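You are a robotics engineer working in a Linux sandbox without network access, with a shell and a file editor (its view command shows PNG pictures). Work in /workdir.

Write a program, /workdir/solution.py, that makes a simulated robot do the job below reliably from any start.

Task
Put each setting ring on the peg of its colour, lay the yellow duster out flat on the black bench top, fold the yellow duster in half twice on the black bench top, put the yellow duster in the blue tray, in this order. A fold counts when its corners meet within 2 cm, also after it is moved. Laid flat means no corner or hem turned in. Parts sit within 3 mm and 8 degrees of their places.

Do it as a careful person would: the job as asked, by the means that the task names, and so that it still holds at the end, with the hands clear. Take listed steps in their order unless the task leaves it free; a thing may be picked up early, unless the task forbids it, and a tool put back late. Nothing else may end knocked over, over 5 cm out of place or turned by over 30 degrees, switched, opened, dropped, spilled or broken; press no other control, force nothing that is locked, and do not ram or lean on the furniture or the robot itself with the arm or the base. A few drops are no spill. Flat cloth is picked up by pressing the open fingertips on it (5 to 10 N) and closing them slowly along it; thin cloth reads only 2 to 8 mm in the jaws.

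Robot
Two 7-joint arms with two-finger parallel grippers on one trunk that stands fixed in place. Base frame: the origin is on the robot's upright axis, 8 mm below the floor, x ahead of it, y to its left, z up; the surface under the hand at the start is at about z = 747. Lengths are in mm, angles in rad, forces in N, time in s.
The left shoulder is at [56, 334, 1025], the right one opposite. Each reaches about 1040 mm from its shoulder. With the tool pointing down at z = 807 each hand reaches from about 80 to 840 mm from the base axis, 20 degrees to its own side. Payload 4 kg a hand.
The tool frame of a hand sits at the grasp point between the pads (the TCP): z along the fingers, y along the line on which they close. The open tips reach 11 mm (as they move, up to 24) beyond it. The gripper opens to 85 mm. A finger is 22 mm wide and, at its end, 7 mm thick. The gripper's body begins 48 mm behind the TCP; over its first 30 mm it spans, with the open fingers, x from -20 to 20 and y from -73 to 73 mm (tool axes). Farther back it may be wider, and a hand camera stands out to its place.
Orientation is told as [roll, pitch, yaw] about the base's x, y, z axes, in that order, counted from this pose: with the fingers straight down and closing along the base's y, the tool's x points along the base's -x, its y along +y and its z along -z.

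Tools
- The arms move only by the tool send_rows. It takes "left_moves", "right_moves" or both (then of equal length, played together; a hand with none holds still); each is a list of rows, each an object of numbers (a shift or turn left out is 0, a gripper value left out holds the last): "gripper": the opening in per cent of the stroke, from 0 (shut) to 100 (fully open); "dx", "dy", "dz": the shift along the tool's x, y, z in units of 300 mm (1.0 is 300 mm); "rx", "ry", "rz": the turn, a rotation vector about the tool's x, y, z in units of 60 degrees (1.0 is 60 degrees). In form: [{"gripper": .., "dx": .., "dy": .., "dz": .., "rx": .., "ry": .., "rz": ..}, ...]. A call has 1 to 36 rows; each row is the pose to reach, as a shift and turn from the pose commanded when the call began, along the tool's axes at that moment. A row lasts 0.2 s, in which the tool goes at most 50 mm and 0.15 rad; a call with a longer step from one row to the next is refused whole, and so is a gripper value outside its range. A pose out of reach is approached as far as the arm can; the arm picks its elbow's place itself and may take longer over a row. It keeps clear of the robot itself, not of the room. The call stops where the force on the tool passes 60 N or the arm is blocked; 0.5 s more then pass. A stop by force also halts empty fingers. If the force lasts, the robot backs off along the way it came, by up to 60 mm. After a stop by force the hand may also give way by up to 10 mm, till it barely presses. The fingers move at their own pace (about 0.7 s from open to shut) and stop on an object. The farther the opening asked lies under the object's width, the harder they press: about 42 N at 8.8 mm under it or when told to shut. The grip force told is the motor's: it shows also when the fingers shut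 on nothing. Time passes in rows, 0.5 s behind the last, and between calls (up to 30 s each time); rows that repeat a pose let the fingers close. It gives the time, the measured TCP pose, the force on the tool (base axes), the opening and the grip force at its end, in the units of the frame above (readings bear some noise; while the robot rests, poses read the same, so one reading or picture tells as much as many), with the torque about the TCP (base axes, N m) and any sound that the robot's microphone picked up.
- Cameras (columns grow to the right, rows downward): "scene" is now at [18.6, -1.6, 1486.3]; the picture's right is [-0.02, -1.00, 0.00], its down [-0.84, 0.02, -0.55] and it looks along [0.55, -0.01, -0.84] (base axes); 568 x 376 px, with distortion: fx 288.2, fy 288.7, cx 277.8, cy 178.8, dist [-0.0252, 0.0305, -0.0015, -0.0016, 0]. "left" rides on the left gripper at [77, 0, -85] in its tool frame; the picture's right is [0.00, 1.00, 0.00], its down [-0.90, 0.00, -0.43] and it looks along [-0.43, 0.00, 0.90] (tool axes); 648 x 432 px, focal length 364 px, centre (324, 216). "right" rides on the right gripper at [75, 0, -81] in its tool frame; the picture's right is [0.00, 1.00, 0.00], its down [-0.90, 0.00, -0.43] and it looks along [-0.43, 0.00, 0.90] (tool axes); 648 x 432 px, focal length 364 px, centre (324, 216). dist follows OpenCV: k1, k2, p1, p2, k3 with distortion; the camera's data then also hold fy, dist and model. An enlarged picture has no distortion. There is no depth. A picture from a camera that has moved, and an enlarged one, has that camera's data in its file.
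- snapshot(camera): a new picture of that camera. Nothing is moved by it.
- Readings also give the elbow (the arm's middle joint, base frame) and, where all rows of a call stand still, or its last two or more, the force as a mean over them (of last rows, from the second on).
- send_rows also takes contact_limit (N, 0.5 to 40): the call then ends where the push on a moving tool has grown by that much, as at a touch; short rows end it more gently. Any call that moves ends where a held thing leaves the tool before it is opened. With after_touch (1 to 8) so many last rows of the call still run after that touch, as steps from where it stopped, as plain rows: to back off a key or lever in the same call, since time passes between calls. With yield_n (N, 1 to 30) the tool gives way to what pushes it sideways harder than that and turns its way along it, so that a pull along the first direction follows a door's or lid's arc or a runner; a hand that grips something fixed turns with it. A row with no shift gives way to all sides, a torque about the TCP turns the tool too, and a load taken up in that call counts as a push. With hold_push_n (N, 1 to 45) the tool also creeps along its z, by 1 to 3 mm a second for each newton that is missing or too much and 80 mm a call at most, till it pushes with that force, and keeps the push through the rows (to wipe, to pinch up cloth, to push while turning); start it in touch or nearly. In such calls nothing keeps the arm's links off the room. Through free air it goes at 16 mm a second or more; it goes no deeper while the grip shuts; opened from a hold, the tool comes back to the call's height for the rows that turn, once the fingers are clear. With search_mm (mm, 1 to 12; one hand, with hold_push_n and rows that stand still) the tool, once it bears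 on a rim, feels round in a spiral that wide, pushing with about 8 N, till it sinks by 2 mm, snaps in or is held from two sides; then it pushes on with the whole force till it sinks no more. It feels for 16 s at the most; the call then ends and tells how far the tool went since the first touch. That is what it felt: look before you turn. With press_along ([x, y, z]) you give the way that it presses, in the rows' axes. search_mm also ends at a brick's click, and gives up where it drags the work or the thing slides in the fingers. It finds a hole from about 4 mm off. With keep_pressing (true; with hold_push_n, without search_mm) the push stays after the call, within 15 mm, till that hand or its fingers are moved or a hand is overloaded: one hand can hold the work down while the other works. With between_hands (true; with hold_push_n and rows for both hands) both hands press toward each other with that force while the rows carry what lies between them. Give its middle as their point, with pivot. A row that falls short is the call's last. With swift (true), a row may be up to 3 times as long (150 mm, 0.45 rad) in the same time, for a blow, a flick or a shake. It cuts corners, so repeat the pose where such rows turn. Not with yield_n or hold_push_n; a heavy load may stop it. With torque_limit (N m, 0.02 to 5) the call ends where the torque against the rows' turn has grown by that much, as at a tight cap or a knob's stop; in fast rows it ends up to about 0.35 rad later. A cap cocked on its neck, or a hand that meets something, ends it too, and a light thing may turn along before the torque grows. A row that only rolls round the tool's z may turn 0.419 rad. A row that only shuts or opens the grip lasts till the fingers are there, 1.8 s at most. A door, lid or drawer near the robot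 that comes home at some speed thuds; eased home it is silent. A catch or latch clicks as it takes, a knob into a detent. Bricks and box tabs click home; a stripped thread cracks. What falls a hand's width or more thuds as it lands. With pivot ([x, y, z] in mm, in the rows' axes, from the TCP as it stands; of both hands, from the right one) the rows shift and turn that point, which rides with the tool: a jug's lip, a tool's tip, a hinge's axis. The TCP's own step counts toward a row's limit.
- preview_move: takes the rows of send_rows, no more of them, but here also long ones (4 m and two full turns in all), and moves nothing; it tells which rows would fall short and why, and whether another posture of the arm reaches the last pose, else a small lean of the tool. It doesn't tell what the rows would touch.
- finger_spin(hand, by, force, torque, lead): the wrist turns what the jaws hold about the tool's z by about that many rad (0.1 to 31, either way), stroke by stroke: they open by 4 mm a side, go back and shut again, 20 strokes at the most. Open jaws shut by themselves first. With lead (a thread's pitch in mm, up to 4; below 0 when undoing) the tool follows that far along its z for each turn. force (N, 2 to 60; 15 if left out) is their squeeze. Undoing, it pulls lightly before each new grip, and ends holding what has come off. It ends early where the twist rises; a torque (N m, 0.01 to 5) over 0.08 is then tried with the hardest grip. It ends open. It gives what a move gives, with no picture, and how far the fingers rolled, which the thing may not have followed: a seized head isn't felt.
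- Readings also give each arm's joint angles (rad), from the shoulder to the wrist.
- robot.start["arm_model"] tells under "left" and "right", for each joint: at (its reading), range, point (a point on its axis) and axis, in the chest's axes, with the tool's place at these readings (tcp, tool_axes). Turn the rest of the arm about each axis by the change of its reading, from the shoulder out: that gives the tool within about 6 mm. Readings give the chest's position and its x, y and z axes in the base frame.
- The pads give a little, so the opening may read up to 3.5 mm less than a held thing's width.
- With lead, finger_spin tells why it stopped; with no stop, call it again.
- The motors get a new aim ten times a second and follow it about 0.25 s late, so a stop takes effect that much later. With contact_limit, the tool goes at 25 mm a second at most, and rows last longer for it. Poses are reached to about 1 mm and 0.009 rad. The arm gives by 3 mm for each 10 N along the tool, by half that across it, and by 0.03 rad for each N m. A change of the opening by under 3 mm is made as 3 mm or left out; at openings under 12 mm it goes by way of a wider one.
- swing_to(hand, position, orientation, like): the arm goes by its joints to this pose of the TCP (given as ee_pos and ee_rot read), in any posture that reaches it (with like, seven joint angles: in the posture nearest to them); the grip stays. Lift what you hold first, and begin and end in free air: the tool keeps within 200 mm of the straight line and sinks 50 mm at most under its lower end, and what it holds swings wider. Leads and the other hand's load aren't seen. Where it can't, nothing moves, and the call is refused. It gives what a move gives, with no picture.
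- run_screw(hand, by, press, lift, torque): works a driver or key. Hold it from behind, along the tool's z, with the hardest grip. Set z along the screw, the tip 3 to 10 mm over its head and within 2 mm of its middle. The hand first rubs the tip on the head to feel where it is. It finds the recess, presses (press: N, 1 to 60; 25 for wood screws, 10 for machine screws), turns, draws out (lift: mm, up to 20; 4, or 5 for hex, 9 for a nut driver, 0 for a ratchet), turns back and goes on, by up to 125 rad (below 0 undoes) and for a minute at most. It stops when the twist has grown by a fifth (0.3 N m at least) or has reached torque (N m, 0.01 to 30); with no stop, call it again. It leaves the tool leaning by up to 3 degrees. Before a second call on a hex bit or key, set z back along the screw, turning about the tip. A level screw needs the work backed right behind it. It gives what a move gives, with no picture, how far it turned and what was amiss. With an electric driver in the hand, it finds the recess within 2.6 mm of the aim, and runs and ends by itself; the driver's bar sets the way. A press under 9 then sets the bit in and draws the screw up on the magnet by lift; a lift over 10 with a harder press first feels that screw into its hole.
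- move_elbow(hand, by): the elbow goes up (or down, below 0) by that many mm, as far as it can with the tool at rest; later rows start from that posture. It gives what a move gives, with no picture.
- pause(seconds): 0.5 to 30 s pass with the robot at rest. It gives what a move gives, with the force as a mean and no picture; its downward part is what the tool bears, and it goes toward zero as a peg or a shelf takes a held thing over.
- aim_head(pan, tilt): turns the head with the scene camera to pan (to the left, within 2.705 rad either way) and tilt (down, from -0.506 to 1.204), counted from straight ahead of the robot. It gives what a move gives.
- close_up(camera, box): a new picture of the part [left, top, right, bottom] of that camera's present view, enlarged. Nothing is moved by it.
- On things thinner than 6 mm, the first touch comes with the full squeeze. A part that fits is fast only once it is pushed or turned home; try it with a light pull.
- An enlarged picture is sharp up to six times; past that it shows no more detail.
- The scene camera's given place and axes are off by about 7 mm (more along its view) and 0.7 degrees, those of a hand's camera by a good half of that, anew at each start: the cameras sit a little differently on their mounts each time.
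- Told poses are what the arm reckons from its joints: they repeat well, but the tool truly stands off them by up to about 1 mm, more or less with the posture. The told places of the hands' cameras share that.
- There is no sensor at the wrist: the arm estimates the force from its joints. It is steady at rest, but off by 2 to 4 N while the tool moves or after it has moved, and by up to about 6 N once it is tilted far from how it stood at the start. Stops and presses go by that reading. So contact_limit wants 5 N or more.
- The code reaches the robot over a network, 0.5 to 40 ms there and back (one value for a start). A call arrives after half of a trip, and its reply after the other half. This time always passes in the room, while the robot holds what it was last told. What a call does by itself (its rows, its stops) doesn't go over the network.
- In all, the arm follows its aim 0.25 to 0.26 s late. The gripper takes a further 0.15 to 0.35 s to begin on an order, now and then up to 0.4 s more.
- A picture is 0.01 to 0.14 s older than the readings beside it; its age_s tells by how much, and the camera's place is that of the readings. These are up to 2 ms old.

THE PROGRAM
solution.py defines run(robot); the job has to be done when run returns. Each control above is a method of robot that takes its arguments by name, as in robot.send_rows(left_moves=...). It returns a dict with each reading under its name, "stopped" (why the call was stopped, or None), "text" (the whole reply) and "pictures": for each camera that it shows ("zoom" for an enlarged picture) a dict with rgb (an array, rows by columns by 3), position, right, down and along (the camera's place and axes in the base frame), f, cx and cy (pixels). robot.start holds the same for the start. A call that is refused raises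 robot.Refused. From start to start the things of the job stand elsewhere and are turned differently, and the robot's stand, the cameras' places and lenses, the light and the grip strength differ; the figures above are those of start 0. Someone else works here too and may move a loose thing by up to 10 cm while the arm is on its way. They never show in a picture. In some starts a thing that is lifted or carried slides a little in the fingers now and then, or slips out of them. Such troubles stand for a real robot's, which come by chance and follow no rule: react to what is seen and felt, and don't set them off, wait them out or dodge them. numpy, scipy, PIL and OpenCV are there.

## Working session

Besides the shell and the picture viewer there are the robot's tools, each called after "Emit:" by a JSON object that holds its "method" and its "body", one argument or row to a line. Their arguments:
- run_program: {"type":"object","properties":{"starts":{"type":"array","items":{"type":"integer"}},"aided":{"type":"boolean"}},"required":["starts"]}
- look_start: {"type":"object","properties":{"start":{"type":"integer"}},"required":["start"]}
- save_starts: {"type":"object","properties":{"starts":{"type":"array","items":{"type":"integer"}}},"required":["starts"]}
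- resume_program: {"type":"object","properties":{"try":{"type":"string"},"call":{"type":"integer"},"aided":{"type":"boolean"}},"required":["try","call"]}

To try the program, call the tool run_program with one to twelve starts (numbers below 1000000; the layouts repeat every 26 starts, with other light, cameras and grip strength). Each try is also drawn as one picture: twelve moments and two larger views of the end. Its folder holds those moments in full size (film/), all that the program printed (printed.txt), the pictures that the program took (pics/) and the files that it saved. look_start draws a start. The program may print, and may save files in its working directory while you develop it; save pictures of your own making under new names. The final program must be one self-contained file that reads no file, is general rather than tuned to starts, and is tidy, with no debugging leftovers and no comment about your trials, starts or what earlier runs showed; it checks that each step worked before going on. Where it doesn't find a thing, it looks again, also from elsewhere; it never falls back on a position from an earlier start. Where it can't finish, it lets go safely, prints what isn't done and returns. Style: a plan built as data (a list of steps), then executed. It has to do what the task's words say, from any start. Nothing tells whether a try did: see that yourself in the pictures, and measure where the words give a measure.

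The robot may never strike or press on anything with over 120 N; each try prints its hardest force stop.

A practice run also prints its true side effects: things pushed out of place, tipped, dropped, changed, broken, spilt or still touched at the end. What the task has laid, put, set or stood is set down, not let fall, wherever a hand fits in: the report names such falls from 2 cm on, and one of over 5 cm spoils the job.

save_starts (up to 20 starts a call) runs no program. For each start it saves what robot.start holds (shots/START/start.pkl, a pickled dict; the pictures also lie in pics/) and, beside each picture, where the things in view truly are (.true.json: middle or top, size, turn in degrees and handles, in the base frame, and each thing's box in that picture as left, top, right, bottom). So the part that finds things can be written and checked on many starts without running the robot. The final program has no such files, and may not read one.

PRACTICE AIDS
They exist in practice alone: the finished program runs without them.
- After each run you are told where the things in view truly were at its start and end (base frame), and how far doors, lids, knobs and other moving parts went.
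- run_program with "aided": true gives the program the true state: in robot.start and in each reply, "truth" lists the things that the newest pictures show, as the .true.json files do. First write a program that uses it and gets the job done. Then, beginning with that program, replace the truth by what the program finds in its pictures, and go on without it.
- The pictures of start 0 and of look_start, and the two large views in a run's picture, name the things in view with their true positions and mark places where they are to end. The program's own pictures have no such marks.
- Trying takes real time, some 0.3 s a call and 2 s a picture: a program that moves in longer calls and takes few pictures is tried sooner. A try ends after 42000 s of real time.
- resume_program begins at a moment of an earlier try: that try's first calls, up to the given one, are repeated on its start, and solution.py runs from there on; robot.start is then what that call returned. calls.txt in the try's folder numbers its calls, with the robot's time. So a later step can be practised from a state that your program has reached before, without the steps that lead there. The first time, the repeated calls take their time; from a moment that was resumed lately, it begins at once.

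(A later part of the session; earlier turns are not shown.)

```bash
cd /workdir; cat src/50_bench.py src/60_rings.py
```

```text
# ---------------------------------------------------------------------------------------------
# The workplace
# ---------------------------------------------------------------------------------------------

REST = {"left": pose((330, 400), 1030, np.pi), "right": pose((330, -400), 1030, np.pi)}
REST_JOINTS = {"left": [-0.25, 0.15, 0, 1.9, 0, 1.1, 0], "right": [0.25, 0.15, 0, 1.9, 0, 1.1, 0]}
DISTRICTS = [(x, y) for y in (340, 0, -340) for x in (740, 440)]
CLEAR_HEIGHT = 115.0


class Bench:
    """The robot at its bench, and what it has found out so far."""

    def __init__(self, robot):
        self.arms = Arms(robot)
        self.eyes = Eyes(robot, self.arms)
        self.z = USUAL_BENCH_HEIGHT
        self.overview = None
        self.front = None
        self.edges = []
        self.outlines = {}
        self.pegs = {}
        self.rings = {}
        self.radii = {}
        self.seated = set()
        self.landmarks = []
        self.ring_hand = None
        self.head = None
        self.duster_side = None
        self.crease = None
        self.misses = 0
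        self.put_back = None

    def level(self, height):
        """The TCP's z at which the shut fingertips are that high over the bench."""
        return self.z + TIP + height

    def others(self, *names):
        return [outline for name, outline in self.outlines.items() if name not in names]

    def onto_bench(self, points):
        """How far the nearest of the points lies behind the front edge."""
        point, inward = self.front
        return float(((np.reshape(points, (-1, 2)) - point) @ inward).min())

    def room(self, *ignored):
        """A function that tells how far points are from things and from the bench's edges."""
        free = np.ones((300, 300), np.uint8)
        for outline in self.others(*ignored):
            cv2.fillPoly(free, [np.int32(np.round(outline / 5 + [0, 150]))], 0)
        far = 5 * np.float32(ndimage.distance_transform_edt(free) - ndimage.distance_transform_edt(1 - free))

        def room_at(points, edges=True):
            room = cv2.remap(far, np.float32(points / 5 + [0, 150]), None, cv2.INTER_LINEAR, None, cv2.BORDER_REPLICATE)
            inside = np.min([(points - point) @ inward for point, inward in self.edges], axis=0)
            return np.minimum(room, 18 + 0.6 * inside) if edges else room

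        return room_at

    def aim(self, pan, tilt):
        if self.head != (pan, tilt):
            self.arms.call("aim_head", pan=pan, tilt=tilt)
            self.head = pan, tilt

    def go(self, targets, height=CLEAR_HEIGHT, **options):
        """Takes hands to poses by way of a height that clears what stands on the bench."""
        def raised(p):
            return shifted(p, dz=max(0.0, self.level(height) - p[2]))

        self.arms.follow({h: [raised(self.arms.pose(h)), raised(p), p]
                          for h, p in targets.items()}, **options)

    def rest(self):
        """Takes both hands out of the way, with the elbows up and the wrists unwound."""
        away = {h: REST[h] for h in HANDS if dist(self.arms.position(h), REST[h][:3]) > 20}
        if away:
            try:
                self.go(away)
            except Setback:
                self.disentangle(away)
        for hand in HANDS:
            if np.abs(np.array(self.arms.state[hand + "_joint angles"])[[2, 4, 6]]).max() > 0.9:
                self.unwind(hand)

    def disentangle(self, targets):
        """Takes arms that are in each other's way back one by one, feeling their way at first."""
        for hand in sorted(targets, key=lambda h: self.arms.position(h)[1] * SHOULDER[h][1]):
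            with contextlib.suppress(Setback):
                self.arms.move(hand, 0.7 * self.arms.pose(hand) + 0.3 * targets[hand], contact_limit=15)
            self.unwind(hand)

    def unwind(self, hand):
        self.arms.call("swing_to", hand=hand, position=REST[hand][:3].tolist(),
                       orientation=[0, 0, float(np.pi)], like=REST_JOINTS[hand])

    def look_down(self, hand, xy, distance, spin=0.0):
        """Points a hand's camera at a place, from as nearly the wanted side as the arm can."""
        seat, sight = self.eyes.seat(hand)
        choices = []
        for lean, turn in itertools.product(np.arange(-0.3, 0.8, 0.15), (0, -0.5, 0.5, -1.2, 1.2, 2.4)):
            p = pose(xy, self.z, easy_yaw(hand, xy) + spin + turn,
                     lean * unit(SHOULDER[hand] - xy))
            p[:3] -= axes_of(p) @ (seat + distance * sight)
            p[2] = max(p[2], self.level(CLEAR_HEIGHT - 15))
            choices.append((min(ease(hand, p), self.arms.wall_room(p), 45) - 8 * abs(lean - 0.2) - 8 * abs(turn), p))
        self.go({hand: max(choices, key=lambda c: c[0])[1]})
        return self.eyes.whole(hand)

    def search(self, near=None):
        """Pictures of the bench, part by part: by the head first, then by the hands."""
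        districts = sorted(map(np.array, DISTRICTS), key=lambda d: 0 if near is None else dist(d, near))
        self.rest()
        for xy in districts:
            yield self.eyes.close("scene", xy, self.z, 240), xy
        for xy in districts:
            yield self.look_down(nearer_hand(xy), xy, 420), xy
            self.rest()

    def note_pegs(self, pegs):
        self.pegs = pegs
        ends = [pegs[COLOURS[0]], pegs[COLOURS[-1]]]
        along = unit(ends[1].xy - ends[0].xy)
        half = max(peg.radius for peg in pegs.values()) + 9
        self.outlines["stand"] = hull_of([end.xy + s * (end.radius + 6) * along + t * half * left_of(along)
                                          for end, s in zip(ends, (-1, 1)) for t in (-1, 1)])


def get_ready(bench):
    for hand in HANDS:
        bench.unwind(hand)
    bench.aim(*HEAD_AIM)
    bench.overview = bench.eyes.whole("scene")
    calibrate_head(bench)


def feel_bench(bench):
    """Measures the bench's height by touching it, with each hand, where it is bare."""
    plan = Plan(bench.eyes.whole("scene"), (550, 0), 450, bench.z, 0.5)
    shade = plan.value / np.median(plan.value)
    bare = (plan.saturation < 0.3) & (shade < 1.5) & (shade > 0.6)
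    room = ndimage.distance_transform_edt(bare).astype(np.float32) / plan.scale
    arms, heights = bench.arms, []
    for hand in HANDS:
        side = np.sign(SHOULDER[hand][1])
        spots = np.array([[(x, side * y) for x in range(400, 600, 25) for y in range(0, 350, 25)
                           if bench.onto_bench((x, y)) > 80]], float)
        xy = spots[0, plan.sample(room, spots).argmax()]
        over = pose(xy, bench.level(35), easy_yaw(hand, xy))
        bench.go({hand: over}, opening=0)
        if not arms.move(hand, shifted(over, dz=-80), step=4, contact_limit=6):
            raise Setback("the bench was not felt")
        arms.grip([hand], *[0] * 5, hold_push_n=6)
        heights.append(arms.position(hand)[2] - TIP)
        bench.rest()
    bench.z = np.mean(heights) if np.ptp(heights) < 3 else min(heights)


def find_stand(bench):
    """Finds the pegs and measures them from several sides, which calibrates the hand's camera."""
    z = bench.z + BLOCK_HEIGHT
    for view, xy in bench.search():
        discs = peg_discs(Plan(view, xy, 300, z))
        if len(discs) >= 2:
            break
    else:
        raise Setback("the peg stand was not found")
    middle = np.mean([disc.xy for disc in discs.values()], axis=0)
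    bench.rest()
    from_head = Plan(bench.eyes.close("scene", middle, z, 170), middle, 190, z, 2)
    hand = bench.ring_hand = nearer_hand(middle)
    out, sightings, radii = unit(middle - SHOULDER[hand]), [], {}
    for spin, ahead, aside, distance in ((0, 0, 0, 290), (1.5, -50, 0, 240), (0, -20, 60, 240),
                                         (0, -20, -60, 240), (-1.5, -50, 0, 240)):
        view = bench.look_down(hand, middle + ahead * out + aside * left_of(out), distance, spin)
        discs = peg_discs(Plan(view, middle, 180, z, 2))
        sightings += [(view, COLOURS.index(c), view.pixels(d.xy, z)) for c, d in discs.items()]
        radii.update({c: d.radius for c, d in discs.items()})
        if len(discs) == len(COLOURS):
            middle = np.mean([disc.xy for disc in discs.values()], axis=0)

    def misfit(pegs):
        return [view.ground(pixel, z) - pegs[2 * i:2 * i + 2] for view, i, pixel in sightings]

    if len(radii) < len(COLOURS) or len(sightings) < 12:
        raise Setback("the pegs were not seen well enough")
    pegs = bench.eyes.calibrate(hand, misfit, np.tile(middle, len(COLOURS)))
    if np.percentile(np.abs(misfit(pegs)), 90) > 1.5:
        raise Setback("the pictures of the pegs disagree")
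    bench.note_pegs({c: Round(pegs[2 * i:2 * i + 2], radii[c], 1.0) for i, c in enumerate(COLOURS)})
    bench.landmarks = [(from_head.view, from_head.view.pixels(d.xy, z), bench.pegs[c].xy, z)
                       for c, d in peg_discs(from_head).items()]
    calibrate_head(bench)


def follow_stand(bench):
    """Looks down on the stand, and moves the pegs' places along with it if it has been moved."""
    hand, z = bench.ring_hand, bench.z + BLOCK_HEIGHT
    bench.arms.grip([hand], STROKE)
    for distance in (290, 450, 290):
        old = box_round(bench.outlines["stand"])
        middle, sides = old.mean(axis=0), length_and_width(old)
        view = bench.look_down(hand, middle + 25 * unit(SHOULDER[hand] - middle), distance)
        for new in tops_of(Plan(view, middle, 260, z), "warm", BLOCK_HEIGHT, 4000):
            DBG('stand', np.linalg.norm(length_and_width(new), axis=1), np.linalg.norm(sides, axis=1), new.mean(axis=0) - middle)
            if dist(*np.linalg.norm([sides, length_and_width(new)], axis=2)) > 20:
                continue
            turn = wrap(2 * (heading(length_and_width(new)[0]) - heading(sides[0]))) / 2
            if dist(new.mean(axis=0), middle) < 5 and abs(turn) < 0.05:
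                return view
            axes = np.array([toward(turn), left_of(toward(turn))])
            bench.note_pegs({colour: peg._replace(xy=new.mean(axis=0) + (peg.xy - middle) @ axes)
                             for colour, peg in bench.pegs.items()})
    return view


def calibrate_head(bench):
    """Fits the head's camera to the things that the hand's camera has measured as well."""
    def misfit(_):
        return [view.ground(pixel, z) - xy for view, pixel, xy, z in bench.landmarks]

    if bench.landmarks:
        bench.eyes.calibrate("scene", misfit)
    plan = Plan(bench.overview, (500, 0), 850, bench.z, 0.6)
    bench.front = front_edge(plan)
    bench.edges = [bench.front, side_edge(plan, bench.front, 1), side_edge(plan, bench.front, -1)]
    point, inward = bench.edges[-1]
    bench.arms.wall = point - 30 * inward, inward


def find_tray(bench):
    z = bench.z + TRAY_HEIGHT
    for view, xy in bench.search(near=np.mean(bench.outlines.get("tray", [(600, -400)]), axis=0)):
        trays = tops_of(Plan(view, xy, 400, z, 0.6), "blue", TRAY_HEIGHT, 15000)
        for _ in range(2 if trays else 0):
            middle = trays[0].mean(axis=0)
            hand = nearer_hand(middle)
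            bench.arms.grip([hand], 0)
            view = bench.look_down(hand, middle + 45 * unit(SHOULDER[hand] - middle), 480)
            trays = tops_of(Plan(view, middle, 320, z), "blue", TRAY_HEIGHT, 15000)
            if not trays:
                break
            if dist(trays[0].mean(axis=0), middle) < 35:
                bench.outlines["tray"] = trays[0]
                return
    raise Setback("the blue tray was not found")


# ---------------------------------------------------------------------------------------------
# The setting rings
# ---------------------------------------------------------------------------------------------

Hold = namedtuple("Hold", "lean take_yaw put_yaw")
CARRY_HEIGHT = STAND_HEIGHT + 10


def rings_in(bench, view, xy, half, scale):
    rings = loose_rings(Plan(view, xy, half, bench.z + RING_HEIGHT, scale))
    return [ring for ring in rings if gap([bench.outlines["stand"]], ring.xy) > 5]


def find_rings(bench, colours=COLOURS):
    """Looks over the bench till the loose rings of these colours are found."""
    missing = set(colours)
    for view, xy in bench.search():
        for ring in rings_in(bench, view, xy, 270, 1.6):
            if ring.colour in missing:
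                bench.rings[ring.colour] = ring, view, view.pixels(ring.xy, bench.z + RING_HEIGHT)
                bench.outlines[ring.colour] = circle(ring.xy, ring.radius)
                bench.radii[ring.colour] = ring.radius
                missing.discard(ring.colour)
        if not missing:
            return
    raise Setback(f"no loose {' or '.join(sorted(missing))} ring was found")


def ring_pose(xy, foot, yaw, lean):
    """The pose in which the pads are round a ring that stands at xy on the level `foot`."""
    return tip_pose(xy - 5 * np.sin(lean) * toward(yaw), foot + 1.5 + 11 * np.sin(lean), yaw,
                    lean * toward(yaw))


def choose_hold(hand, radius, take, put):
    """How to hold a ring so that the arm reaches, and the fingers have room, where it is taken and
    where it is put; each of these is a place, its level and the outlines in the way there."""
    def best_yaw(lean, xy, foot, obstacles):
        def merit(yaw):
            fingers = [xy + side * (radius + out) * left_of(toward(yaw))
                       for side in (-1, 1) for out in (12, 32)]
            p = ring_pose(xy, foot, yaw, lean)
            reach = min(ease(hand, p), ease(hand, shifted(p, dz=CLEAR_HEIGHT)))
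            return (min(reach, 45) + 5 * min(reach, 10) + 3 * min(gap(obstacles, fingers), 25)
                    - 2 * abs(yaw - easy_yaw(hand, xy)))

        return max((merit(yaw), yaw) for yaw in easy_yaw(hand, xy) + np.linspace(-2.7, 2.7, 55))

    holds = []
    for lean in np.arange(0, 0.8, 0.1):
        (taking, take_yaw), (putting, put_yaw) = best_yaw(lean, *take), best_yaw(lean, *put)
        holds.append((taking + putting - 25 * lean, Hold(lean, take_yaw, put_yaw)))
    return max(holds)[1]


def hover_over_ring(bench, colour):
    """Brings the open fingers over the ring, following it if it has been moved."""
    hand, top = bench.ring_hand, bench.z + RING_HEIGHT
    ring, first_view, pixel = bench.rings.pop(colour)
    del bench.outlines[colour]
    peg = (bench.pegs[colour].xy, bench.z + BLOCK_HEIGHT,
           [circle(p.xy, p.radius - 4) for c, p in bench.pegs.items() if c != colour])
    high = True
    for _ in range(8):
        if high:
            hold = choose_hold(hand, ring.radius, (ring.xy, bench.z, bench.others()), peg)
        over = ring_pose(ring.xy, bench.z + (95 if high else 30), hold.take_yaw, hold.lean)
        direct = dist(bench.arms.position(hand)[:2], over[:2]) < 20
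        bench.go({hand: over}, 0 if direct else CLEAR_HEIGHT, opening=2 * ring.radius + 16)
        view = bench.eyes.whole(hand)
        near = rings_in(bench, view, ring.xy, 150, 2.5)
        rim = rim_near(Plan(view, ring.xy, 40, top, 4), ring.xy, ring.radius, 3.0)
        same = [r for r in near if r.colour == colour or dist(r.xy, ring.xy) < 15]
        same = [r for r in same + [rim] * (rim.support > 0.6) if abs(r.radius - ring.radius) < 1]
        for other in near:
            if other.colour in bench.rings:
                bench.outlines[other.colour] = circle(other.xy, other.radius)
        if not same:
            raise Setback(f"the {colour} ring is no longer where it was seen")
        still, ring = dist(same[0].xy, ring.xy) < (15 if high else 5), same[0]
        if still and not high:
            if dist(first_view.ground(pixel, top), ring.xy) < 12 and first_view.error is bench.overview.error:
                bench.landmarks.append((first_view, pixel, ring.xy, top))
            bench.radii[colour] = ring.radius
            return ring, hold
        high = not still
    raise Setback(f"the {colour} ring does not stay in one place")


def route(bench, start, goal):
    """A corner by way of which a low load passes as little over other things as it can, and the
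    height at which to carry it."""
    steps, shares = np.arange(-240, 241, 20), np.linspace(0, 1, 30)[:, None]
    corners = ((start + goal) / 2 + grid_of(steps, steps))[:, None]
    legs, room, cost = [end + shares * (corners - end) for end in (start, goal)], bench.room(), 0
    for leg in legs:
        heap = np.array([gap([bench.outlines["duster"]], line[::3]) for line in leg])
        toll = np.clip(35 - room(leg), 0, None).mean(axis=1) / 4
        cost += np.linalg.norm(leg[:, -1] - leg[:, 0], axis=1) * (1 + toll) + 5 * np.clip(70 - heap, 0, 70)
    best = cost.argmin()
    low = gap([bench.outlines["duster"]], [leg[best, 5:] for leg in legs]) > 25
    return corners[best, 0], CARRY_HEIGHT if low else CLEAR_HEIGHT


def carry_ring(bench, goal):
    here = bench.arms.pose(bench.ring_hand)
    start, end = tip_of(here)[:2], tip_of(goal)[:2]
    corner, height = route(bench, start, end)
    between = here + (goal - here) * dist(start, corner) / (dist(start, corner) + dist(corner, end) + 1)
    way = [here, shifted(between, corner - tip_of(between)[:2]), goal]
    raised = [shifted(p, dz=max(0, bench.z + height - tip_of(p)[2])) for p in way]
    bench.arms.move(bench.ring_hand, *raised, goal, step=30)


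def free_place(bench, near):
    """A bare place on the bench, close to the given one and in easy reach of the hand."""
    steps = np.arange(-250, 251, 10)
    places = near + grid_of(steps, steps)
    reach = np.linalg.norm(places - SHOULDER[bench.ring_hand], axis=1)
    merit = (10 * np.minimum(bench.room()(places[None])[0], 70) - np.linalg.norm(places - near, axis=1)
             - 3 * np.abs(reach - np.clip(reach, 300, 620)))
    return places[merit.argmax()]


def set_ring_down(bench):
    """Stands the ring that the hand holds, if it still does, on a bare place of the bench."""
    arms, hand = bench.arms, bench.ring_hand
    if arms.holds(hand):
        here = arms.pose(hand)
        xy = free_place(bench, tip_of(here)[:2])
        over = within_reach(hand, xy, bench.z + CARRY_HEIGHT, here[3], here[4:])[1]
        carry_ring(bench, over)
        arms.move(hand, shifted(over, dz=-CARRY_HEIGHT), step=4, contact_limit=7)
        arms.grip([hand], arms.width(hand) + 20)
    bench.put_back = None


def line_up(bench, colour, ring, hold, offset):
    """Sees the held ring and its peg in one picture, and returns the pose that seats the ring.
    `offset` is where the ring's top was when it was gripped, in the tool's axes."""
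    arms, hand, foot = bench.arms, bench.ring_hand, bench.z + BLOCK_HEIGHT
    peg = bench.pegs[colour]
    beside = peg.xy + 22 * toward(hold.put_yaw)
    carry_ring(bench, ring_pose(beside, bench.z + CARRY_HEIGHT, hold.put_yaw, hold.lean))
    view = bench.eyes.whole(hand)
    top = arms.position(hand) + arms.axes(hand) @ offset
    held = rim_near(Plan(view, top, 40, top[2], 5), top[:2], ring.radius, 3.0)
    plan = Plan(view, peg.xy, 45, foot, 4)
    disc = peg_discs(plan).get(colour) or rim_near(plan, peg.xy, peg.radius, 3.0)
    DBG('held', held.xy - top[:2], held.radius - ring.radius, held.support, 'disc', disc.xy - peg.xy, disc.radius - peg.radius, disc.support)
    if held.support < 0.5 or dist(held.xy, top[:2]) > 1.2 or abs(held.radius - ring.radius) > 1.2:
        raise Setback(f"the {colour} ring has shifted in the fingers")
    if disc.support < 0.5 or dist(disc.xy, peg.xy) > 12:
        raise Setback("the peg stand is no longer where it was seen")
    bench.note_pegs({c: p._replace(xy=p.xy + disc.xy - peg.xy) for c, p in bench.pegs.items()})
    return shifted(arms.pose(hand), disc.xy - held.xy, foot + RING_HEIGHT - top[2])


def slide_on(bench, seated):
    """Lowers the held ring over the peg till it stands on the block."""
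    arms, hand = bench.arms, bench.ring_hand
    above = shifted(seated, dz=CARRY_HEIGHT - BLOCK_HEIGHT)
    arms.move(hand, above, step=12)
    arms.settle({hand: above})
    arms.move(hand, shifted(seated, dz=0.5), step=2.5, contact_limit=7)
    DBG('slide', arms.position(hand) - seated[:3], arms.force(hand))
    short = arms.position(hand)[2] - seated[2]
    if short > 2:
        search = {"search_mm": 4} if short > 14 else {}
        arms.call("send_rows", **{hand + "_moves": [{}] * 5}, hold_push_n=8, **search)
        DBG('search', arms.position(hand) - seated[:3], arms.force(hand))
    if arms.position(hand)[2] > seated[2] + 12:
        arms.move(hand, above)
        raise Setback("the ring did not go down the peg")


def is_shaded(bench, view, peg):
    """Whether the pale part round a peg is uneven, as a ring is and a bare white disc is not."""
    plan = Plan(view, peg.xy, 30, bench.z + BLOCK_HEIGHT, 4)
    pin = hull_of([*circle(peg.xy, 5), *circle(view.lifted(peg.xy, bench.z + STAND_HEIGHT, plan.z), 5)])
    disc = plan.inside(circle(peg.xy, peg.radius)) & ~plan.inside(pin)
    light = (plan.saturation < 0.2) & (plan.value > 0.5 * plan.value[disc].max())
    shades = plan.value[disc & plan.shaped(light, cv2.MORPH_ERODE, 4)]
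    return len(shades) > 50 and np.percentile(shades, 10) < 0.9 * np.percentile(shades, 90)


def sits_on_peg(bench, view, colour):
    peg, radius = bench.pegs[colour], bench.radii[colour]
    plan = Plan(view, peg.xy, 40, bench.z + BLOCK_HEIGHT + RING_HEIGHT, 4)
    least = 0.45 if colour == "white" and is_shaded(bench, view, peg) else 0.72
    rims = (rim_near(plan, xy, radius, 2.5) for xy in (peg.xy, *circle(peg.xy, 4)[::2]))
    return any(rim.support > least and dist(rim.xy, peg.xy) < 7 and abs(rim.radius - radius) < 1.2 for rim in rims)


def look_at_peg(bench, colour):
    """Whether the ring is on its peg, as seen from up to three sides."""
    return any(sits_on_peg(bench, bench.look_down(bench.ring_hand, bench.pegs[colour].xy, 200, spin), colour)
               for spin in (0.0, 1.5, -1.5))


def stray_in(bench, plan, colour):
    """The middle and the outline of something that is pale or of the ring's colour, has about
    its size and is no known thing; None if there is no such thing."""
    radius, known = bench.radii[colour], np.zeros(plan.seen.shape, bool)
    odd = pale(plan) if colour == "white" else pale(plan) | plan.coloured(colour)
    for c in {colour, "white", *bench.seated}:
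        peg = bench.pegs[c]
        levels = [(peg.radius + 2, BLOCK_HEIGHT), (8, STAND_HEIGHT)]
        levels += [(bench.radii[c] + 3, BLOCK_HEIGHT + RING_HEIGHT)] * (c in bench.seated)
        known |= plan.inside(hull_of([plan.view.lifted(xy, bench.z + height, plan.z)
                                      for size, height in levels for xy in circle(peg.xy, size)]))
    known |= bench.room("stand")(plan.grid) < 12
    for patch in plan.patches(plan.shaped(plan.shaped(odd & ~known, cv2.MORPH_CLOSE, 4), cv2.MORPH_OPEN, 7), 180):
        box = box_round(plan.grid[patch])
        if 1.4 * radius < np.linalg.norm(length_and_width(box)[0]) < 2 * radius + 14:
            votes = np.float32(plan.inside(hull_of(plan.grid[patch]))) * 2 - ~known
            fit = cv2.filter2D(votes, -1, np.float32(plan.disc(2 * radius)))
            return plan.grid[fit >= fit.max() - 4 * radius * plan.scale ** 2].mean(axis=0), box
    return None


def rescue_ring(bench, colour, xy):
    """Stands a ring that lies on the stand, leans on it or lies on its side back on the bench."""
    arms, hand, radius = bench.arms, bench.ring_hand, bench.radii[colour]
    arms.grip([hand], STROKE)
    for _ in range(2):
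        stray = stray_in(bench, Plan(bench.look_down(hand, xy, 220), xy, 50, bench.z + 24, 3), colour)
        if stray is None:
            return False
        xy, box = stray
    length, width = length_and_width(box)
    DBG('stray', xy, np.linalg.norm([length, width], axis=1), gap([bench.outlines["stand"]], xy))
    if gap([bench.outlines["stand"]], xy) > radius + 15:
        if np.linalg.norm(width) > 0.8 * np.linalg.norm(length):
            return False
        way = max(unit(width), -unit(width), key=lambda way: gap(bench.others(), xy + 30 * way))
        yaw = wound(hand, xy, heading(length))
        start, end = (within_reach(hand, xy + reach * way, bench.z + 2 * radius - 5, yaw, np.zeros(2))[1]
                      for reach in (-28, 10))
        bench.go({hand: start}, opening=0)
        arms.move(hand, end, step=5, contact_limit=10)
        return True
    foot = bench.z + BLOCK_HEIGHT * (gap([bench.outlines["stand"]], xy) < 0)
    pegs = [circle(peg.xy, bench.radii[c] if c in bench.seated else 5) for c, peg in bench.pegs.items()]
    spot = (xy, foot, pegs if foot > bench.z else bench.others())
    hold = choose_hold(hand, radius, spot, spot)
    round_it = ring_pose(xy, foot, hold.take_yaw, hold.lean)
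    bench.go({hand: shifted(round_it, dz=45)}, opening=2 * radius + 16)
    arms.move(hand, round_it, step=4, contact_limit=6)
    arms.rise([hand], 1.5)
    bench.put_back = partial(set_ring_down, bench)
    arms.grip([hand], 2 * radius + 3, 4, 4)
    arms.rise([hand], STAND_HEIGHT, step=10)
    set_ring_down(bench)
    return True


def regain_ring(bench, colour):
    """Finds a ring that has been lost sight of: on its peg, or else ready to be taken again."""
    bench.seated.discard(colour)
    view = follow_stand(bench)
    middle = bench.outlines["stand"].mean(axis=0)
    stray = stray_in(bench, Plan(view, middle, 150, bench.z + 24, 2), colour)
    if sits_on_peg(bench, view, colour) and look_at_peg(bench, colour):
        return bench.seated.add(colour)
    if stray and gap([bench.outlines["stand"]], stray[0]) < bench.radii[colour]:
        rescue_ring(bench, colour, stray[0])
    with contextlib.suppress(Setback):
        return find_rings(bench, [colour])
    if look_at_peg(bench, colour):
        return bench.seated.add(colour)
    for view, xy in bench.search(near=middle):
        stray = stray_in(bench, Plan(view, xy, 200, bench.z + RING_HEIGHT, 1.6), colour)
        if stray and rescue_ring(bench, colour, stray[0]):
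            break
        bench.rest()
    return find_rings(bench, [colour])


def put_ring(bench, colour):
    if colour not in bench.rings:
        regain_ring(bench, colour)
    if colour in bench.seated:
        return
    arms, hand, top = bench.arms, bench.ring_hand, bench.z + RING_HEIGHT
    ring, hold = hover_over_ring(bench, colour)
    DBG(colour, ring, hold)
    round_it = ring_pose(ring.xy, bench.z, hold.take_yaw, hold.lean)
    arms.move(hand, shifted(round_it, dz=20), round_it, step=5, contact_limit=8)
    if arms.position(hand)[2] > round_it[2] + 3:
        raise Setback(f"the fingers met something beside the {colour} ring")
    bench.put_back = partial(set_ring_down, bench)
    arms.grip([hand], 2 * ring.radius + 3, 2 * ring.radius - 10, 2 * ring.radius - 10)
    held = rim_near(Plan(bench.eyes.whole(hand), ring.xy, 40, top, 5), ring.xy, ring.radius, 3.0)
    DBG('width', arms.width(hand), held.xy - ring.xy, held.radius - ring.radius, held.support)
    if abs(arms.width(hand) + 1.5 - 2 * ring.radius) > 4 or held.support < 0.5:
        raise Setback(f"the {colour} ring is not in the fingers")
    offset = arms.axes(hand).T @ ([*held.xy, top] - arms.position(hand))
    slide_on(bench, line_up(bench, colour, held, hold, offset))
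    arms.grip([hand], 2 * ring.radius + 10)
    bench.put_back = None
    arms.rise([hand], 45, step=20)
    if not sits_on_peg(bench, bench.eyes.whole(hand), colour):
        raise Setback(f"the {colour} ring is not seen on its peg")
    bench.seated.add(colour)


def check_rings(bench):
    """Makes sure that every ring is still on its peg, and puts back any that is not."""
    bench.rest()
    view = follow_stand(bench)
    for colour in COLOURS:
        if not (sits_on_peg(bench, view, colour) or look_at_peg(bench, colour)):
            put_ring(bench, colour)
    bench.rest()
```

```bash
cd /workdir; cat src/70_cloth.py
```

```text
# ---------------------------------------------------------------------------------------------
# Seeing the duster
# ---------------------------------------------------------------------------------------------

class Shape:
    """The duster's outline as one picture shows it."""

    def __init__(self, plan, mask):
        self.plan, self.mask, self.area = plan, mask, plan.area(mask)
        cells = max(cv2.findContours(mask.astype(np.uint8), cv2.RETR_EXTERNAL,
                                     cv2.CHAIN_APPROX_NONE)[0], key=len)[:, 0]
        self.outline = plan.grid[cells[:, 1], cells[:, 0]]
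        self.hull, self.box = hull_of(self.outline), box_round(self.outline)
        self.middle = self.box.mean(axis=0)
        self.corners = largest_quadrangle(self.hull)
        self.side = np.sqrt(cv2.contourArea(np.float32(self.corners)))

    def outermost(self, way, among=slice(None)):
        points = self.outline[among]
        return points[(points @ way).argmax()]

    def around(self, xy, radius):
        """The share of the way round a point that is cloth, and the way to that cloth."""
        ways = toward(np.linspace(0, 2 * np.pi, 120, endpoint=False)).T
        cloth = self.plan.sample(self.mask.astype(np.float32), (xy + radius * ways)[None])[0]
        return cloth.mean(), unit(cloth @ ways)

    def bluntness(self, xy):
        """By how many degrees the outline at a point differs from a square corner."""
        return np.mean([abs(360 * self.around(xy, radius)[0] - 90) for radius in (12, 25, 50)])

    def waviness(self, a, b):
        """How far the outline strays from the straight line between two of its points."""
        return max(abs(gap([self.outline], xy)) for xy in np.linspace(a, b, 20))

    def facing(self, way):
        """The corners anticlockwise, beginning with the two whose side faces that way."""
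        turns = [np.roll(self.corners, -i, axis=0) for i in range(4)]
        return max(turns, key=lambda c: unit(c[1] - c[0]) @ left_of(toward(way)))

    def frame(self, way):
        """The rectangle that fits the middle parts of the four sides: its middle, the direction
        of its side nearest to the heading `way`, its length that way and its width."""
        corners, ends = self.facing(way), []
        for a, b in zip(corners, np.roll(corners, -1, axis=0)):
            along, inward = (self.outline - a) @ (b - a) / dist(a, b) ** 2, left_of(unit(b - a))
            depth = (self.outline - a) @ inward
            ends.append([a + share * (b - a) + inward * np.median(depth[(abs(along - share) < 0.17) & (depth < 60)])
                         for share in (0.27, 0.73)])
        (far, left, near, right), runs = np.mean(ends, axis=1), np.diff(ends, axis=1)[:, 0]
        ahead = unit(runs[3] - runs[1] + left_of(runs[2] - runs[0]))
        middle = (far + near) @ ahead / 2 * ahead + (left + right) @ left_of(ahead) / 2 * left_of(ahead)
        return middle, ahead, (far - near) @ ahead, (left - right) @ left_of(ahead)

    def ledge(self, corner, along, inward):
        """How far lower layers stick out at the side that runs from a corner: the hem that lies
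        on them shows as a thin dark line."""
        runs, depths = np.arange(24.0, 64.0), np.arange(-16.0, 48.0, 0.5)
        strip, view = corner + runs[:, None, None] * along + depths[:, None] * inward, self.plan.view
        green = cv2.remap(view.rgb[..., 1], np.float32(view.pixels(strip, self.plan.z)), None, cv2.INTER_LINEAR)
        dark = ndimage.gaussian_filter1d(np.log(green + 5), 1.6, axis=1, order=2)
        rim = hem = np.median(depths[(self.plan.sample(np.float32(self.mask), strip) > 0.5).argmax(axis=1)])
        rows, columns = np.indices(dark.shape)
        for slant in np.arange(-0.6, 0.61, 0.04):
            lines = ndimage.map_coordinates(dark, [rows, columns + slant * (rows - rows.mean())], order=1)
            hem = depths[np.percentile(lines, 35, axis=0) > 2.6 * np.median(np.abs(dark))].max(initial=hem)
        return hem - rim

    def corner_gap(self, way):
        """How far apart the stacked corners that point toward a heading are seen to lie."""
        corner, after, _, before = np.roll(self.corners, -(self.corners @ toward(way)).argmax(), axis=0)
        one, other = unit(after - corner), unit(before - corner)
        return 1.15 * np.hypot(self.ledge(corner, one, left_of(one)), self.ledge(corner, other, -left_of(other)))

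    def overhang(self, length, width):
        """By how much the outline exceeds a size; a top layer that hides the others does that."""
        return (np.linalg.norm(length_and_width(self.box), axis=1) - (length, width)).max()

    def is_rectangle(self, length, width, slack):
        sides = np.linalg.norm(self.corners - np.roll(self.corners, 1, axis=0), axis=1)
        misfit = min(np.abs(sides - wanted * 2).max() for wanted in ([length, width], [width, length]))
        blunt = max(min(dist(c, b) for c in self.corners) for b in self.box)
        wavy = max(map(self.waviness, self.corners, np.roll(self.corners, 1, axis=0)))
        DBG('  rect', sides, 'misfit', misfit, 'blunt', blunt, 'wavy', wavy, 'area', self.area / length / width)
        return misfit < slack and blunt < 1.3 * slack and wavy < 0.8 * slack


def largest_quadrangle(hull):
    points = cv2.approxPolyDP(np.float32(hull), 0.7, True)[:, 0].astype(float)
    points = np.repeat(points, 1 if len(points) > 3 else 4, axis=0)
    quads = points[np.array(list(itertools.combinations(range(len(points)), 4)))]
    one, other = quads[:, 2] - quads[:, 0], quads[:, 3] - quads[:, 1]
    return quads[(one[:, 0] * other[:, 1] - one[:, 1] * other[:, 0]).argmax()]


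def cloth_in(bench, plan):
    """What is yellow, with the duller shades that border on it."""
    yellow, dull = plan.coloured("yellow"), plan.coloured("warm")
    if "stand" in bench.outlines:
        foot = bench.outlines["stand"]
        top = [plan.view.lifted(xy, bench.z + BLOCK_HEIGHT, plan.z) for xy in foot]
        stand = plan.inside(hull_of([*foot, *top]))
        yellow, dull = yellow & ~stand, dull & ~plan.shaped(stand, cv2.MORPH_DILATE, 16)
    yellow = plan.shaped(yellow, cv2.MORPH_OPEN, 4)
    grown = ndimage.binary_dilation(yellow, iterations=int(12 * plan.scale), mask=dull | yellow)
    return ndimage.binary_fill_holes(plan.shaped(grown, cv2.MORPH_CLOSE, 4))


def look_at_duster(bench, middle, half):
    view = bench.eyes.close("scene", middle, bench.z, half + 15)
    plan = Plan(view, middle, half + 70, bench.z + 2)
    for mask in plan.patches(cloth_in(bench, plan), 6000)[:1]:
        shape = Shape(plan, mask)
        bench.outlines["duster"] = shape.hull
        SHOW(shape)
        return shape
    raise Setback("the yellow duster is out of sight")


def find_duster(bench):
    """Looks at the whole duster with the hands out of the way."""
    bench.rest()
    for pan, tilt in (HEAD_AIM, (0.0, 0.7), (0.6, 0.95), (-0.6, 0.95)):
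        bench.aim(pan, tilt)
        plan = Plan(bench.eyes.whole("scene"), (620, 0), 620, bench.z + 2, 0.4)
        for patch in plan.patches(cloth_in(bench, plan), 6000)[:1]:
            middle, half = cv2.minEnclosingCircle(np.float32(plan.grid[patch]))
            return look_at_duster(bench, np.array(middle), half)
    raise Setback("the yellow duster was not found")


# ---------------------------------------------------------------------------------------------
# Handling the duster
# ---------------------------------------------------------------------------------------------

Station = namedtuple("Station", "xy height way lean")


def finger_room(bench, xy):
    """How far a place is from the stand and from the tray's rim."""
    return min(gap([bench.outlines["stand"]], xy), abs(gap([bench.outlines["tray"]], xy)))


def choose_grips(bench, spots, orders=None, turns=(0.0,), swing=0.0):
    """Shares out the spots (a place and the heading of the ridge to raise there) among the hands,
    which are to turn by `swing` afterwards. Returns the pose in which each hand pinches; None if
    the arms cannot do it."""
    def choices(hand, xy, ridge):
        for flip, turn, lean in itertools.product((0, np.pi), turns, np.linspace(-0.6, 0.6, 9)):
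            yaw = wound(hand, xy, ridge + flip + turn)
            p = tip_pose(xy, bench.z + 11 * abs(np.sin(lean)), yaw, lean * toward(yaw))
            reach = min(ease(hand, p), ease(hand, shifted(p, dz=CLEAR_HEIGHT)), bench.arms.wall_room(p))
            if reach > 0:
                twist = abs(yaw + swing - easy_yaw(hand, xy))
                yield comfort(reach) - 150 * abs(lean) - 90 * abs(turn) - 3 * twist, p

    best, grips = -np.inf, None
    if min(finger_room(bench, xy) for xy, _ in spots) < 20:
        return None
    for order in orders or itertools.permutations(HANDS, len(spots)):
        for picks in itertools.product(*(choices(h, *spot) for h, spot in zip(order, spots))):
            merit, poses = sum(m for m, _ in picks), {h: p for h, (_, p) in zip(order, picks)}
            if merit > best:
                room = min(apart(poses), apart({h: shifted(p, dz=LARGEST_SIDE / 2) for h, p in poses.items()}))
                merit += comfort(room + 15) + 0.05 * min(room - 100, 0)
                if merit > best and room > 0:
                    best, grips = merit, poses
    return grips


def check_unmoved(bench, name, colour, height):
    """Makes sure that nothing of a thing shows outside the outline by which the hands are led."""
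    outline, z = bench.outlines[name], bench.z + height
    middle, half = box_round(outline).mean(axis=0), np.ptp(outline, axis=0).max() / 2 + 100
    plan = Plan(bench.eyes.close("scene", middle, z, half), middle, half, z, 0.7)
    strayed = plan.coloured(colour) & ~plan.shaped(plan.inside(outline), cv2.MORPH_DILATE, 16 + 2 * height)
    strayed &= ~plan.shaped(plan.inside(bench.outlines["stand"]), cv2.MORPH_DILATE, 60)
    for point, inward in bench.edges:
        strayed &= (plan.grid - point) @ inward > 0
    DBG('  strayed', plan.area(strayed))
    if plan.patches(strayed, 400):
        raise Setback(f"the {name} is no longer where it was seen")


def touch_down(bench, grips, span):
    """Presses the fingertips, `span` apart, on the cloth."""
    if grips is None:
        raise Spoilt("the duster lies out of the hands' reach")
    DBG('  grips', *[(h, tip_of(p)[:2], np.degrees(p[3:])) for h, p in grips.items()], apart(grips))
    arms = bench.arms
    bench.go({h: shifted(p, dz=50) for h, p in grips.items()}, opening=span)
    for hand in grips:
        arms.raise_elbow(hand)
    arms.follow({h: [shifted(p, dz=30), shifted(p, dz=2)] for h, p in grips.items()}, step=5, contact_limit=9)
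    check_unmoved(bench, "duster", "yellow", 2)
    if any(arms.position(h)[2] > p[2] + 27 for h, p in grips.items()):
        raise Setback("the fingers met something above the cloth")
    arms.grip(grips, span, span, span, hold_push_n=PRESS)


def leaving(at):
    """The stations by which open fingers leave the edge that they have laid down."""
    return [at._replace(xy=at.xy + 45 * np.tan(at.lean) * toward(at.way), height=height)
            for height in (at.height + 45, CLEAR_HEIGHT)]


class Carry:
    """Hands that hold the duster and lead it, as one, along the heading `way`."""

    def __init__(self, bench, hands, way):
        self.bench, self.arms, self.way = bench, bench.arms, way
        grips = {h: self.arms.pose(h) for h in hands}
        tips = {h: tip_of(p)[:2] for h, p in grips.items()}
        self.start = np.mean(list(tips.values()), axis=0)
        self.aside = {h: (xy - self.start) @ left_of(toward(way)) for h, xy in tips.items()}
        self.yaws = {h: p[3] - way for h, p in grips.items()}
        self.splay = self.toe = 0.0

    @property
    def span(self):
        return np.ptp(list(self.aside.values()))

    def widen(self, span):
        self.aside = {h: np.sign(aside) * span / 2 for h, aside in self.aside.items()}

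    def stretch(self, at, most):
        """Moves the hands apart till the cloth between them is taut, and eases it again."""
        if self.span < most:
            self.widen(most)
            self.through(at, step=3, contact_limit=7)
            self.widen(dist(*(tip_of(self.arms.pose(h)) for h in HANDS)) - 12)
            DBG('  span', self.span)

    def poses(self, at):
        """The hands' poses at a station, and how well they suit the arms."""
        ahead, left = toward(at.way), left_of(toward(at.way))
        for splay in np.arange(0, self.splay + 0.01, 0.05):
            found = {h: within_reach(h, at.xy + aside * left, self.bench.z + at.height,
                                     at.way + self.yaws[h] - self.toe * np.sign(aside),
                                     at.lean * ahead + splay * np.sign(aside) * left)
                     for h, aside in self.aside.items()}
            poses = {h: p for h, (_, p) in found.items()}
            if not self.splay or apart(poses) > 15:
                break
        room = min(apart(poses) + 20, *map(self.arms.wall_room, poses.values()))
        return poses, sum(merit for merit, _ in found.values()) + comfort(room)

    def through(self, *stations, step=30, **options):
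        poses = [self.poses(at)[0] for at in stations]
        self.arms.follow({h: [p[h] for p in poses] for h in self.aside}, step=step, slack=45, **options)
        self.way = stations[-1].way
        if min(map(self.arms.width, self.aside)) < EMPTY:
            raise Setback("the duster slipped out of the fingers")

    def let_go(self, at, opening=34):
        self.arms.grip(list(self.aside), opening)
        self.bench.put_back = None
        clear = [self.poses(station)[0] for station in leaving(at)]
        self.arms.follow({h: [p[h] for p in clear] for h in self.aside})


def runway(bench, length, lead, lean, middle, way):
    """The stations by which cloth that hangs `length` long is laid round `middle`, with the hands
    ending `lead` beyond it. The hem is first drawn over the bench's front edge, which combs out
    its corners, or else brushed along the top."""
    end, uphill = middle + lead * toward(way), bench.front[1] @ toward(way)
    if uphill > 0.8:
        outside = (bench.onto_bench(end) + 30 + 60 * lean) / uphill
        opening = (outside, 1.05 * length + 10), (outside, 0.62 * length), (35, 25 + 0.05 * length)
    else:
        opening = (1.25 * length + 28, 1.05 * length + 5), (0.75 * length + 13, 0.78 * length), (0.1 * length, 0.12 * length + 3)
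    return [Station(end - back * toward(way), height, way, lean) for back, height in (*opening, (0, 14))]


def roominess(bench, middles, way, length, width):
    """A score for each of these middles: how clear of other things cloth would lie round it."""
    fine, coarse = np.linspace(-0.5, 0.5, 25), np.linspace(-0.4, 0.4, 7)
    under = np.vstack([grid_of(fine, (-0.5, 0.5)), grid_of((-0.5, 0.5), fine), grid_of(coarse, coarse)])
    points = middles[:, None] + under * (length, width) @ [toward(way), left_of(toward(way))]
    free = bench.room("duster")(points).min(axis=1)
    return comfort(free - 5) + 10 * np.minimum(free - 5, 0)


def choose_runway(carry, length, width, stations_for, way, turn):
    """Where to lay the hanging cloth: clear of other things, within reach, and as near to the
    middle of the workplace and to the heading `way` as that allows."""
    middles = grid_of(range(320, 700, 8), range(-280, 380, 10))
    options = []
    for off in np.arange(-turn, turn + 0.05, 0.1):
        brushed = roominess(carry.bench, middles - 40 * toward(way + off), way + off, length, width)
        merit = (roominess(carry.bench, middles, way + off, length, width) + 0.1 * brushed
                 - 40 * abs(off) - 0.06 * np.linalg.norm(middles - WORK_PLACE, axis=1))
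        options += [(merit[i], way + off, middles[i]) for i in np.argsort(-merit)[np.arange(20) ** 2]]
    best, stations = -np.inf, None
    for merit, way, middle in sorted(options, key=lambda option: -option[0])[:500]:
        if merit > best:
            trial = stations_for(middle, way)
            merit += carry.poses(trial[0])[1] / 2 + min(carry.poses(at)[1] for at in (trial[-1], *leaving(trial[-1])))
            if merit > best:
                best, stations = merit, trial
    DBG('  runway', stations[-1].xy, np.degrees(stations[-1].way), best)
    return stations


def free_middle(bench):
    """The middle of a part of the workplace that has room for the duster."""
    middles = grid_of(range(380, 560, 20), range(-200, 200, 20))
    merit = roominess(bench, middles, 0, 300, 300) - 0.1 * np.linalg.norm(middles - WORK_PLACE, axis=1)
    return middles[merit.argmax()]


def lay_aside(bench):
    """Lays whatever cloth the hands still hold down on the bench."""
    arms = bench.arms
    held = {h: arms.pose(h) for h in HANDS if arms.holds(h)}
    for hand in set(HANDS) - set(held):
        bench.go({hand: REST[hand]}, opening=34)
    if held:
        *xy, height = np.mean([tip_of(p) for p in held.values()], axis=0) - bench.z * UP
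        middle = free_middle(bench)
        way = [(middle - [130, 0], height), (middle + [min(height, 300) / 2, 0], 35)] if height > 75 else [(xy, 35)]
        arms.follow({h: [within_reach(h, tip_of(p)[:2] + to - xy, bench.z + up, p[3], p[4:])[1] for to, up in way]
                     for h, p in held.items()}, step=25, slack=80)
        arms.grip(list(held), 34)
    bench.put_back = None


def bite_again(arms, hands):
    """Eases and shuts again the fingers that a kink in the cloth props open."""
    before = dict.fromkeys(hands, np.inf)
    for _ in range(3):
        before = {h: arms.width(h) for h in before if ONE_RIDGE < arms.width(h) < before[h] - 0.5}
        if before:
            arms.grip(before, 13, 0, 0)
            DBG('  bite', *before.items(), [arms.width(h) for h in hands])


def take_up(bench, grips, way, span):
    """Pinches up ridges of cloth by closing the pressed fingertips along it."""
    touch_down(bench, grips, span)
    bench.arms.grip(grips, *np.arange(span, 12, -9), 0, 0, 0, hold_push_n=PRESS)
    bite_again(bench.arms, grips)
    DBG('  pinch', [bench.arms.width(h) for h in grips])
    if min(map(bench.arms.width, grips)) < EMPTY:
        bench.arms.grip(grips, span)
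        bench.misses += 1
        raise Setback("the fingers did not catch the cloth")
    bench.put_back, bench.misses = partial(lay_aside, bench), 0
    return Carry(bench, grips, way)
```

```bash
cd /workdir; cat src/75_flat.py
```

```text
# ---------------------------------------------------------------------------------------------
# Laying the duster flat
# ---------------------------------------------------------------------------------------------

HANGING = Station(np.array([520.0, 0.0]), LARGEST_SIDE + 20, 0.0, 0.0)
ANY_TURN = (0.0, 0.4, -0.4, 0.8, -0.8, 1.2, -1.2)
FAR_PATS = 0.0, [(54, 14), (40, 36), (40, 14), (26, 14), (11, 12)]
NEAR_PATS = np.pi, [(40, 14), (26, 36), (26, 14), (11, 58), (11, 36), (11, 12)]


def is_flat(bench, shape, slack):
    clear = gap([shape.hull], np.vstack(bench.others("duster"))) > -6 and gap(bench.others("duster"), shape.hull) > -6
    return clear and shape.side > 0.945 * LARGEST_SIDE and shape.is_rectangle(shape.side, shape.side, slack)


def front_of_heap(shape):
    """The left and right ends of the pleated edge that a heap turns to the robot."""
    grid, right = shape.plan.grid, shape.outermost(unit([-1, -0.6]))
    spacing = np.linalg.norm(shape.outline - right, axis=1)
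    left = shape.outermost(unit([-1, 0.25]), (spacing > min(80, 0.8 * spacing.max())) & (spacing < 180))
    out, across = left_of(unit(left - right)), unit(left - right)
    whole = shape.plan.shaped(shape.mask, cv2.MORPH_CLOSE, 10)
    parts = shape.plan.patches(whole & ((grid - right) @ out > -40), 0)
    edge = grid[np.any([part for part in parts if ((grid[part] - left) @ across).min() < 5], axis=0)]
    return edge[(edge @ (out + across)).argmax()], right


def spots_behind(shape, first, second, back, inset):
    """Where a line that runs `back` mm behind two points of the outline enters and leaves the
    cloth, each moved in by `inset`."""
    along = unit(second - first)
    reach = np.arange(-12, dist(first, second) + 12)
    inward = unit(shape.plan.grid[shape.mask].mean(axis=0) - (first + second) / 2)
    line = first + back * inward + reach[:, None] * along
    on_cloth = line[shape.plan.sample(np.float32(shape.mask), line[None])[0] > 0.5]
    return [(on_cloth[0] + inset * along, heading(along)), (on_cloth[-1] - inset * along, heading(along))]


def hem_merit(shape, facing):
    """How much the side that faces that way looks like a hem between two free corners: its
    length, less something for blunt ends."""
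    a, b = shape.facing(facing)[:2]
    DBG('  hem', np.degrees(facing), dist(a, b), shape.bluntness(a), shape.bluntness(b), shape.waviness(a, b))
    return dist(a, b) - sum(6 * max(shape.bluntness(end) - 14, 0) for end in (a, b))


def fetch(bench, shape):
    """Drags the duster with one hand to where there is room for both."""
    middle, plan = free_middle(bench), shape.plan
    inner = plan.grid[::8, ::8][plan.shaped(shape.mask, cv2.MORPH_ERODE, 50)[::8, ::8]]
    xy = max(inner, key=lambda xy: 10 * min(finger_room(bench, xy), 45) - dist(xy, middle))
    way = heading(middle - shape.middle)
    carry = take_up(bench, choose_grips(bench, [(xy, way + np.pi / 2)], turns=ANY_TURN), way, 44)
    goal = Station(carry.start + middle - shape.middle, 20, way, 0)
    carry.through(Station(carry.start, 90, way, 0), goal._replace(height=90), goal)
    carry.let_go(goal)


def hang_up(bench, shape, grips):
    """Lifts the duster in front of the robot, with the cloth between the hands drawn out."""
    way = heading(left_of(tip_of(grips["right"]) - tip_of(grips["left"])))
    carry = take_up(bench, grips, way, 38)
    carry.splay = 0.7
    carry.through(Station(carry.start, 70, way, 0), step=20)
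    carry.through(Station((carry.start + HANGING.xy) / 2, 280, way / 2, 0), HANGING)
    carry.stretch(HANGING, LARGEST_SIDE - 40)
    SHOW(bench.eyes.close("scene", HANGING.xy, bench.z + 280, 250))
    return carry


def open_out(bench, carry):
    """Draws the hanging duster onto the bench over its front edge, till the two corners that come
    last lie free."""
    stations_for = partial(runway, bench, LARGEST_SIDE, LARGEST_SIDE / 2 - 50, 0)
    stations = choose_runway(carry, LARGEST_SIDE - 40, LARGEST_SIDE - 30, stations_for, heading(bench.front[1]), 0.3)
    trailing = stations[-1].way + np.pi
    for carry.toe, enough in ((0.0, 280), (-0.5, 240), (-0.2, 0)):
        carry.through(HANGING, *stations)
        if hem_merit(look_at_duster(bench, stations[-1].xy + 130 * toward(trailing), 250), trailing) > enough:
            break
    carry.let_go(stations[-1])


def lay_out(bench):
    """Lays the duster, which hangs by one hem, down toward the robot."""
    outward = heading(-bench.front[1])
    carry = Carry(bench, HANDS, outward)
    stations_for = partial(runway, bench, LARGEST_SIDE - 24, LARGEST_SIDE / 2 - 34, -0.3)
    stations = choose_runway(carry, LARGEST_SIDE - 8, LARGEST_SIDE - 8, stations_for, outward, 0.3)
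    down = stations[-1]._replace(height=4, lean=0)
    carry.through(*stations, down)
    carry.let_go(down, 44)


def pat_hem(bench, shape, facing, places):
    """Pats out the kinks that pinches have left near the two corners of a side. The places are
    given by how far they lie behind that side and in from its ends."""
    arms, ends = bench.arms, shape.facing(facing)[:2]
    inward = left_of(unit(ends[1] - ends[0]))
    grips = choose_grips(bench, spots_behind(shape, *ends, *places[0]), turns=(0.0, 0.4, -0.4))
    if not grips:
        return
    touch_down(bench, grips, 0)
    ways = {hand: [] for hand in HANDS}
    for (hand, way), (back, inset) in itertools.product(ways.items(), np.diff(places, axis=0)):
        here = way[-1] if way else arms.pose(hand)
        to_middle = left_of(inward) * np.sign((ends.mean(axis=0) - here[:2]) @ left_of(inward))
        there = shifted(here, back * inward + inset * to_middle)
        way += [shifted(p, dz=up) for p, up in ((here, 16), (here, 18), (there, 18), (there, 8), (there, 0), (there, 0))]
    arms.follow(ways)
    arms.rise(HANDS, 40)


def pat_corners(bench, shape):
    """Pats all four corners flat, a second time if need be, and returns the outline afterwards."""
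    for _ in range(2):
        for facing, places in (FAR_PATS, NEAR_PATS):
            pat_hem(bench, shape, facing, places)
            shape = find_duster(bench)
        if is_flat(bench, shape, 9):
            break
    return shape


def sides_to_take(shape, opened):
    """The pairs of points by which the duster might be lifted, the most promising first. After an
    opening that is the side that came last."""
    if opened:
        return [shape.facing(np.pi)[:2]]
    if shape.side < 0.7 * LARGEST_SIDE:
        return [front_of_heap(shape)]
    facings = {np.pi: 25, np.pi / 2: 0, -np.pi / 2: 0}
    return [shape.facing(way)[:2] for way in sorted(facings, key=lambda way: -hem_merit(shape, way) - facings[way])]


def lay_flat(bench):
    """Opens the duster out till two opposite hems have shown their whole length, and then lays
    it out. If they stay equally short, a third hem is turned in; the duster is then laid out as
    it is and taken from the side."""
    openings, span = 0, 0.0
    for attempt in range(12):
        shape = find_duster(bench)
        if not openings and is_flat(bench, shape, 23):
            shape = pat_corners(bench, shape)
            if is_flat(bench, shape, max(10.5, 7 + attempt)):
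                bench.duster_side = max(shape.frame(0)[2:])
                return
        hem = hem_merit(shape, np.pi)
        whole = openings and min(span + 20, hem) > LARGEST_SIDE - 20 - 15 * min(openings, 6)
        ready = whole or (openings > 1 and hem > 230 and abs(span + 26 - hem) < 15)
        back = 14 if ready else 40 if openings else 33
        choices = (choose_grips(bench, spots_behind(shape, *ends, back, 11 + 12 * bench.misses), turns=ANY_TURN)
                   for ends in sides_to_take(shape, openings))
        grips = next(filter(None, choices), None)
        if not grips:
            fetch(bench, shape)
            continue
        carry = hang_up(bench, shape, grips)
        if ready:
            lay_out(bench)
        else:
            open_out(bench, carry)
        openings, span = 0 if ready else openings + 1, carry.span
    raise Setback("the duster does not lie flat yet")
```

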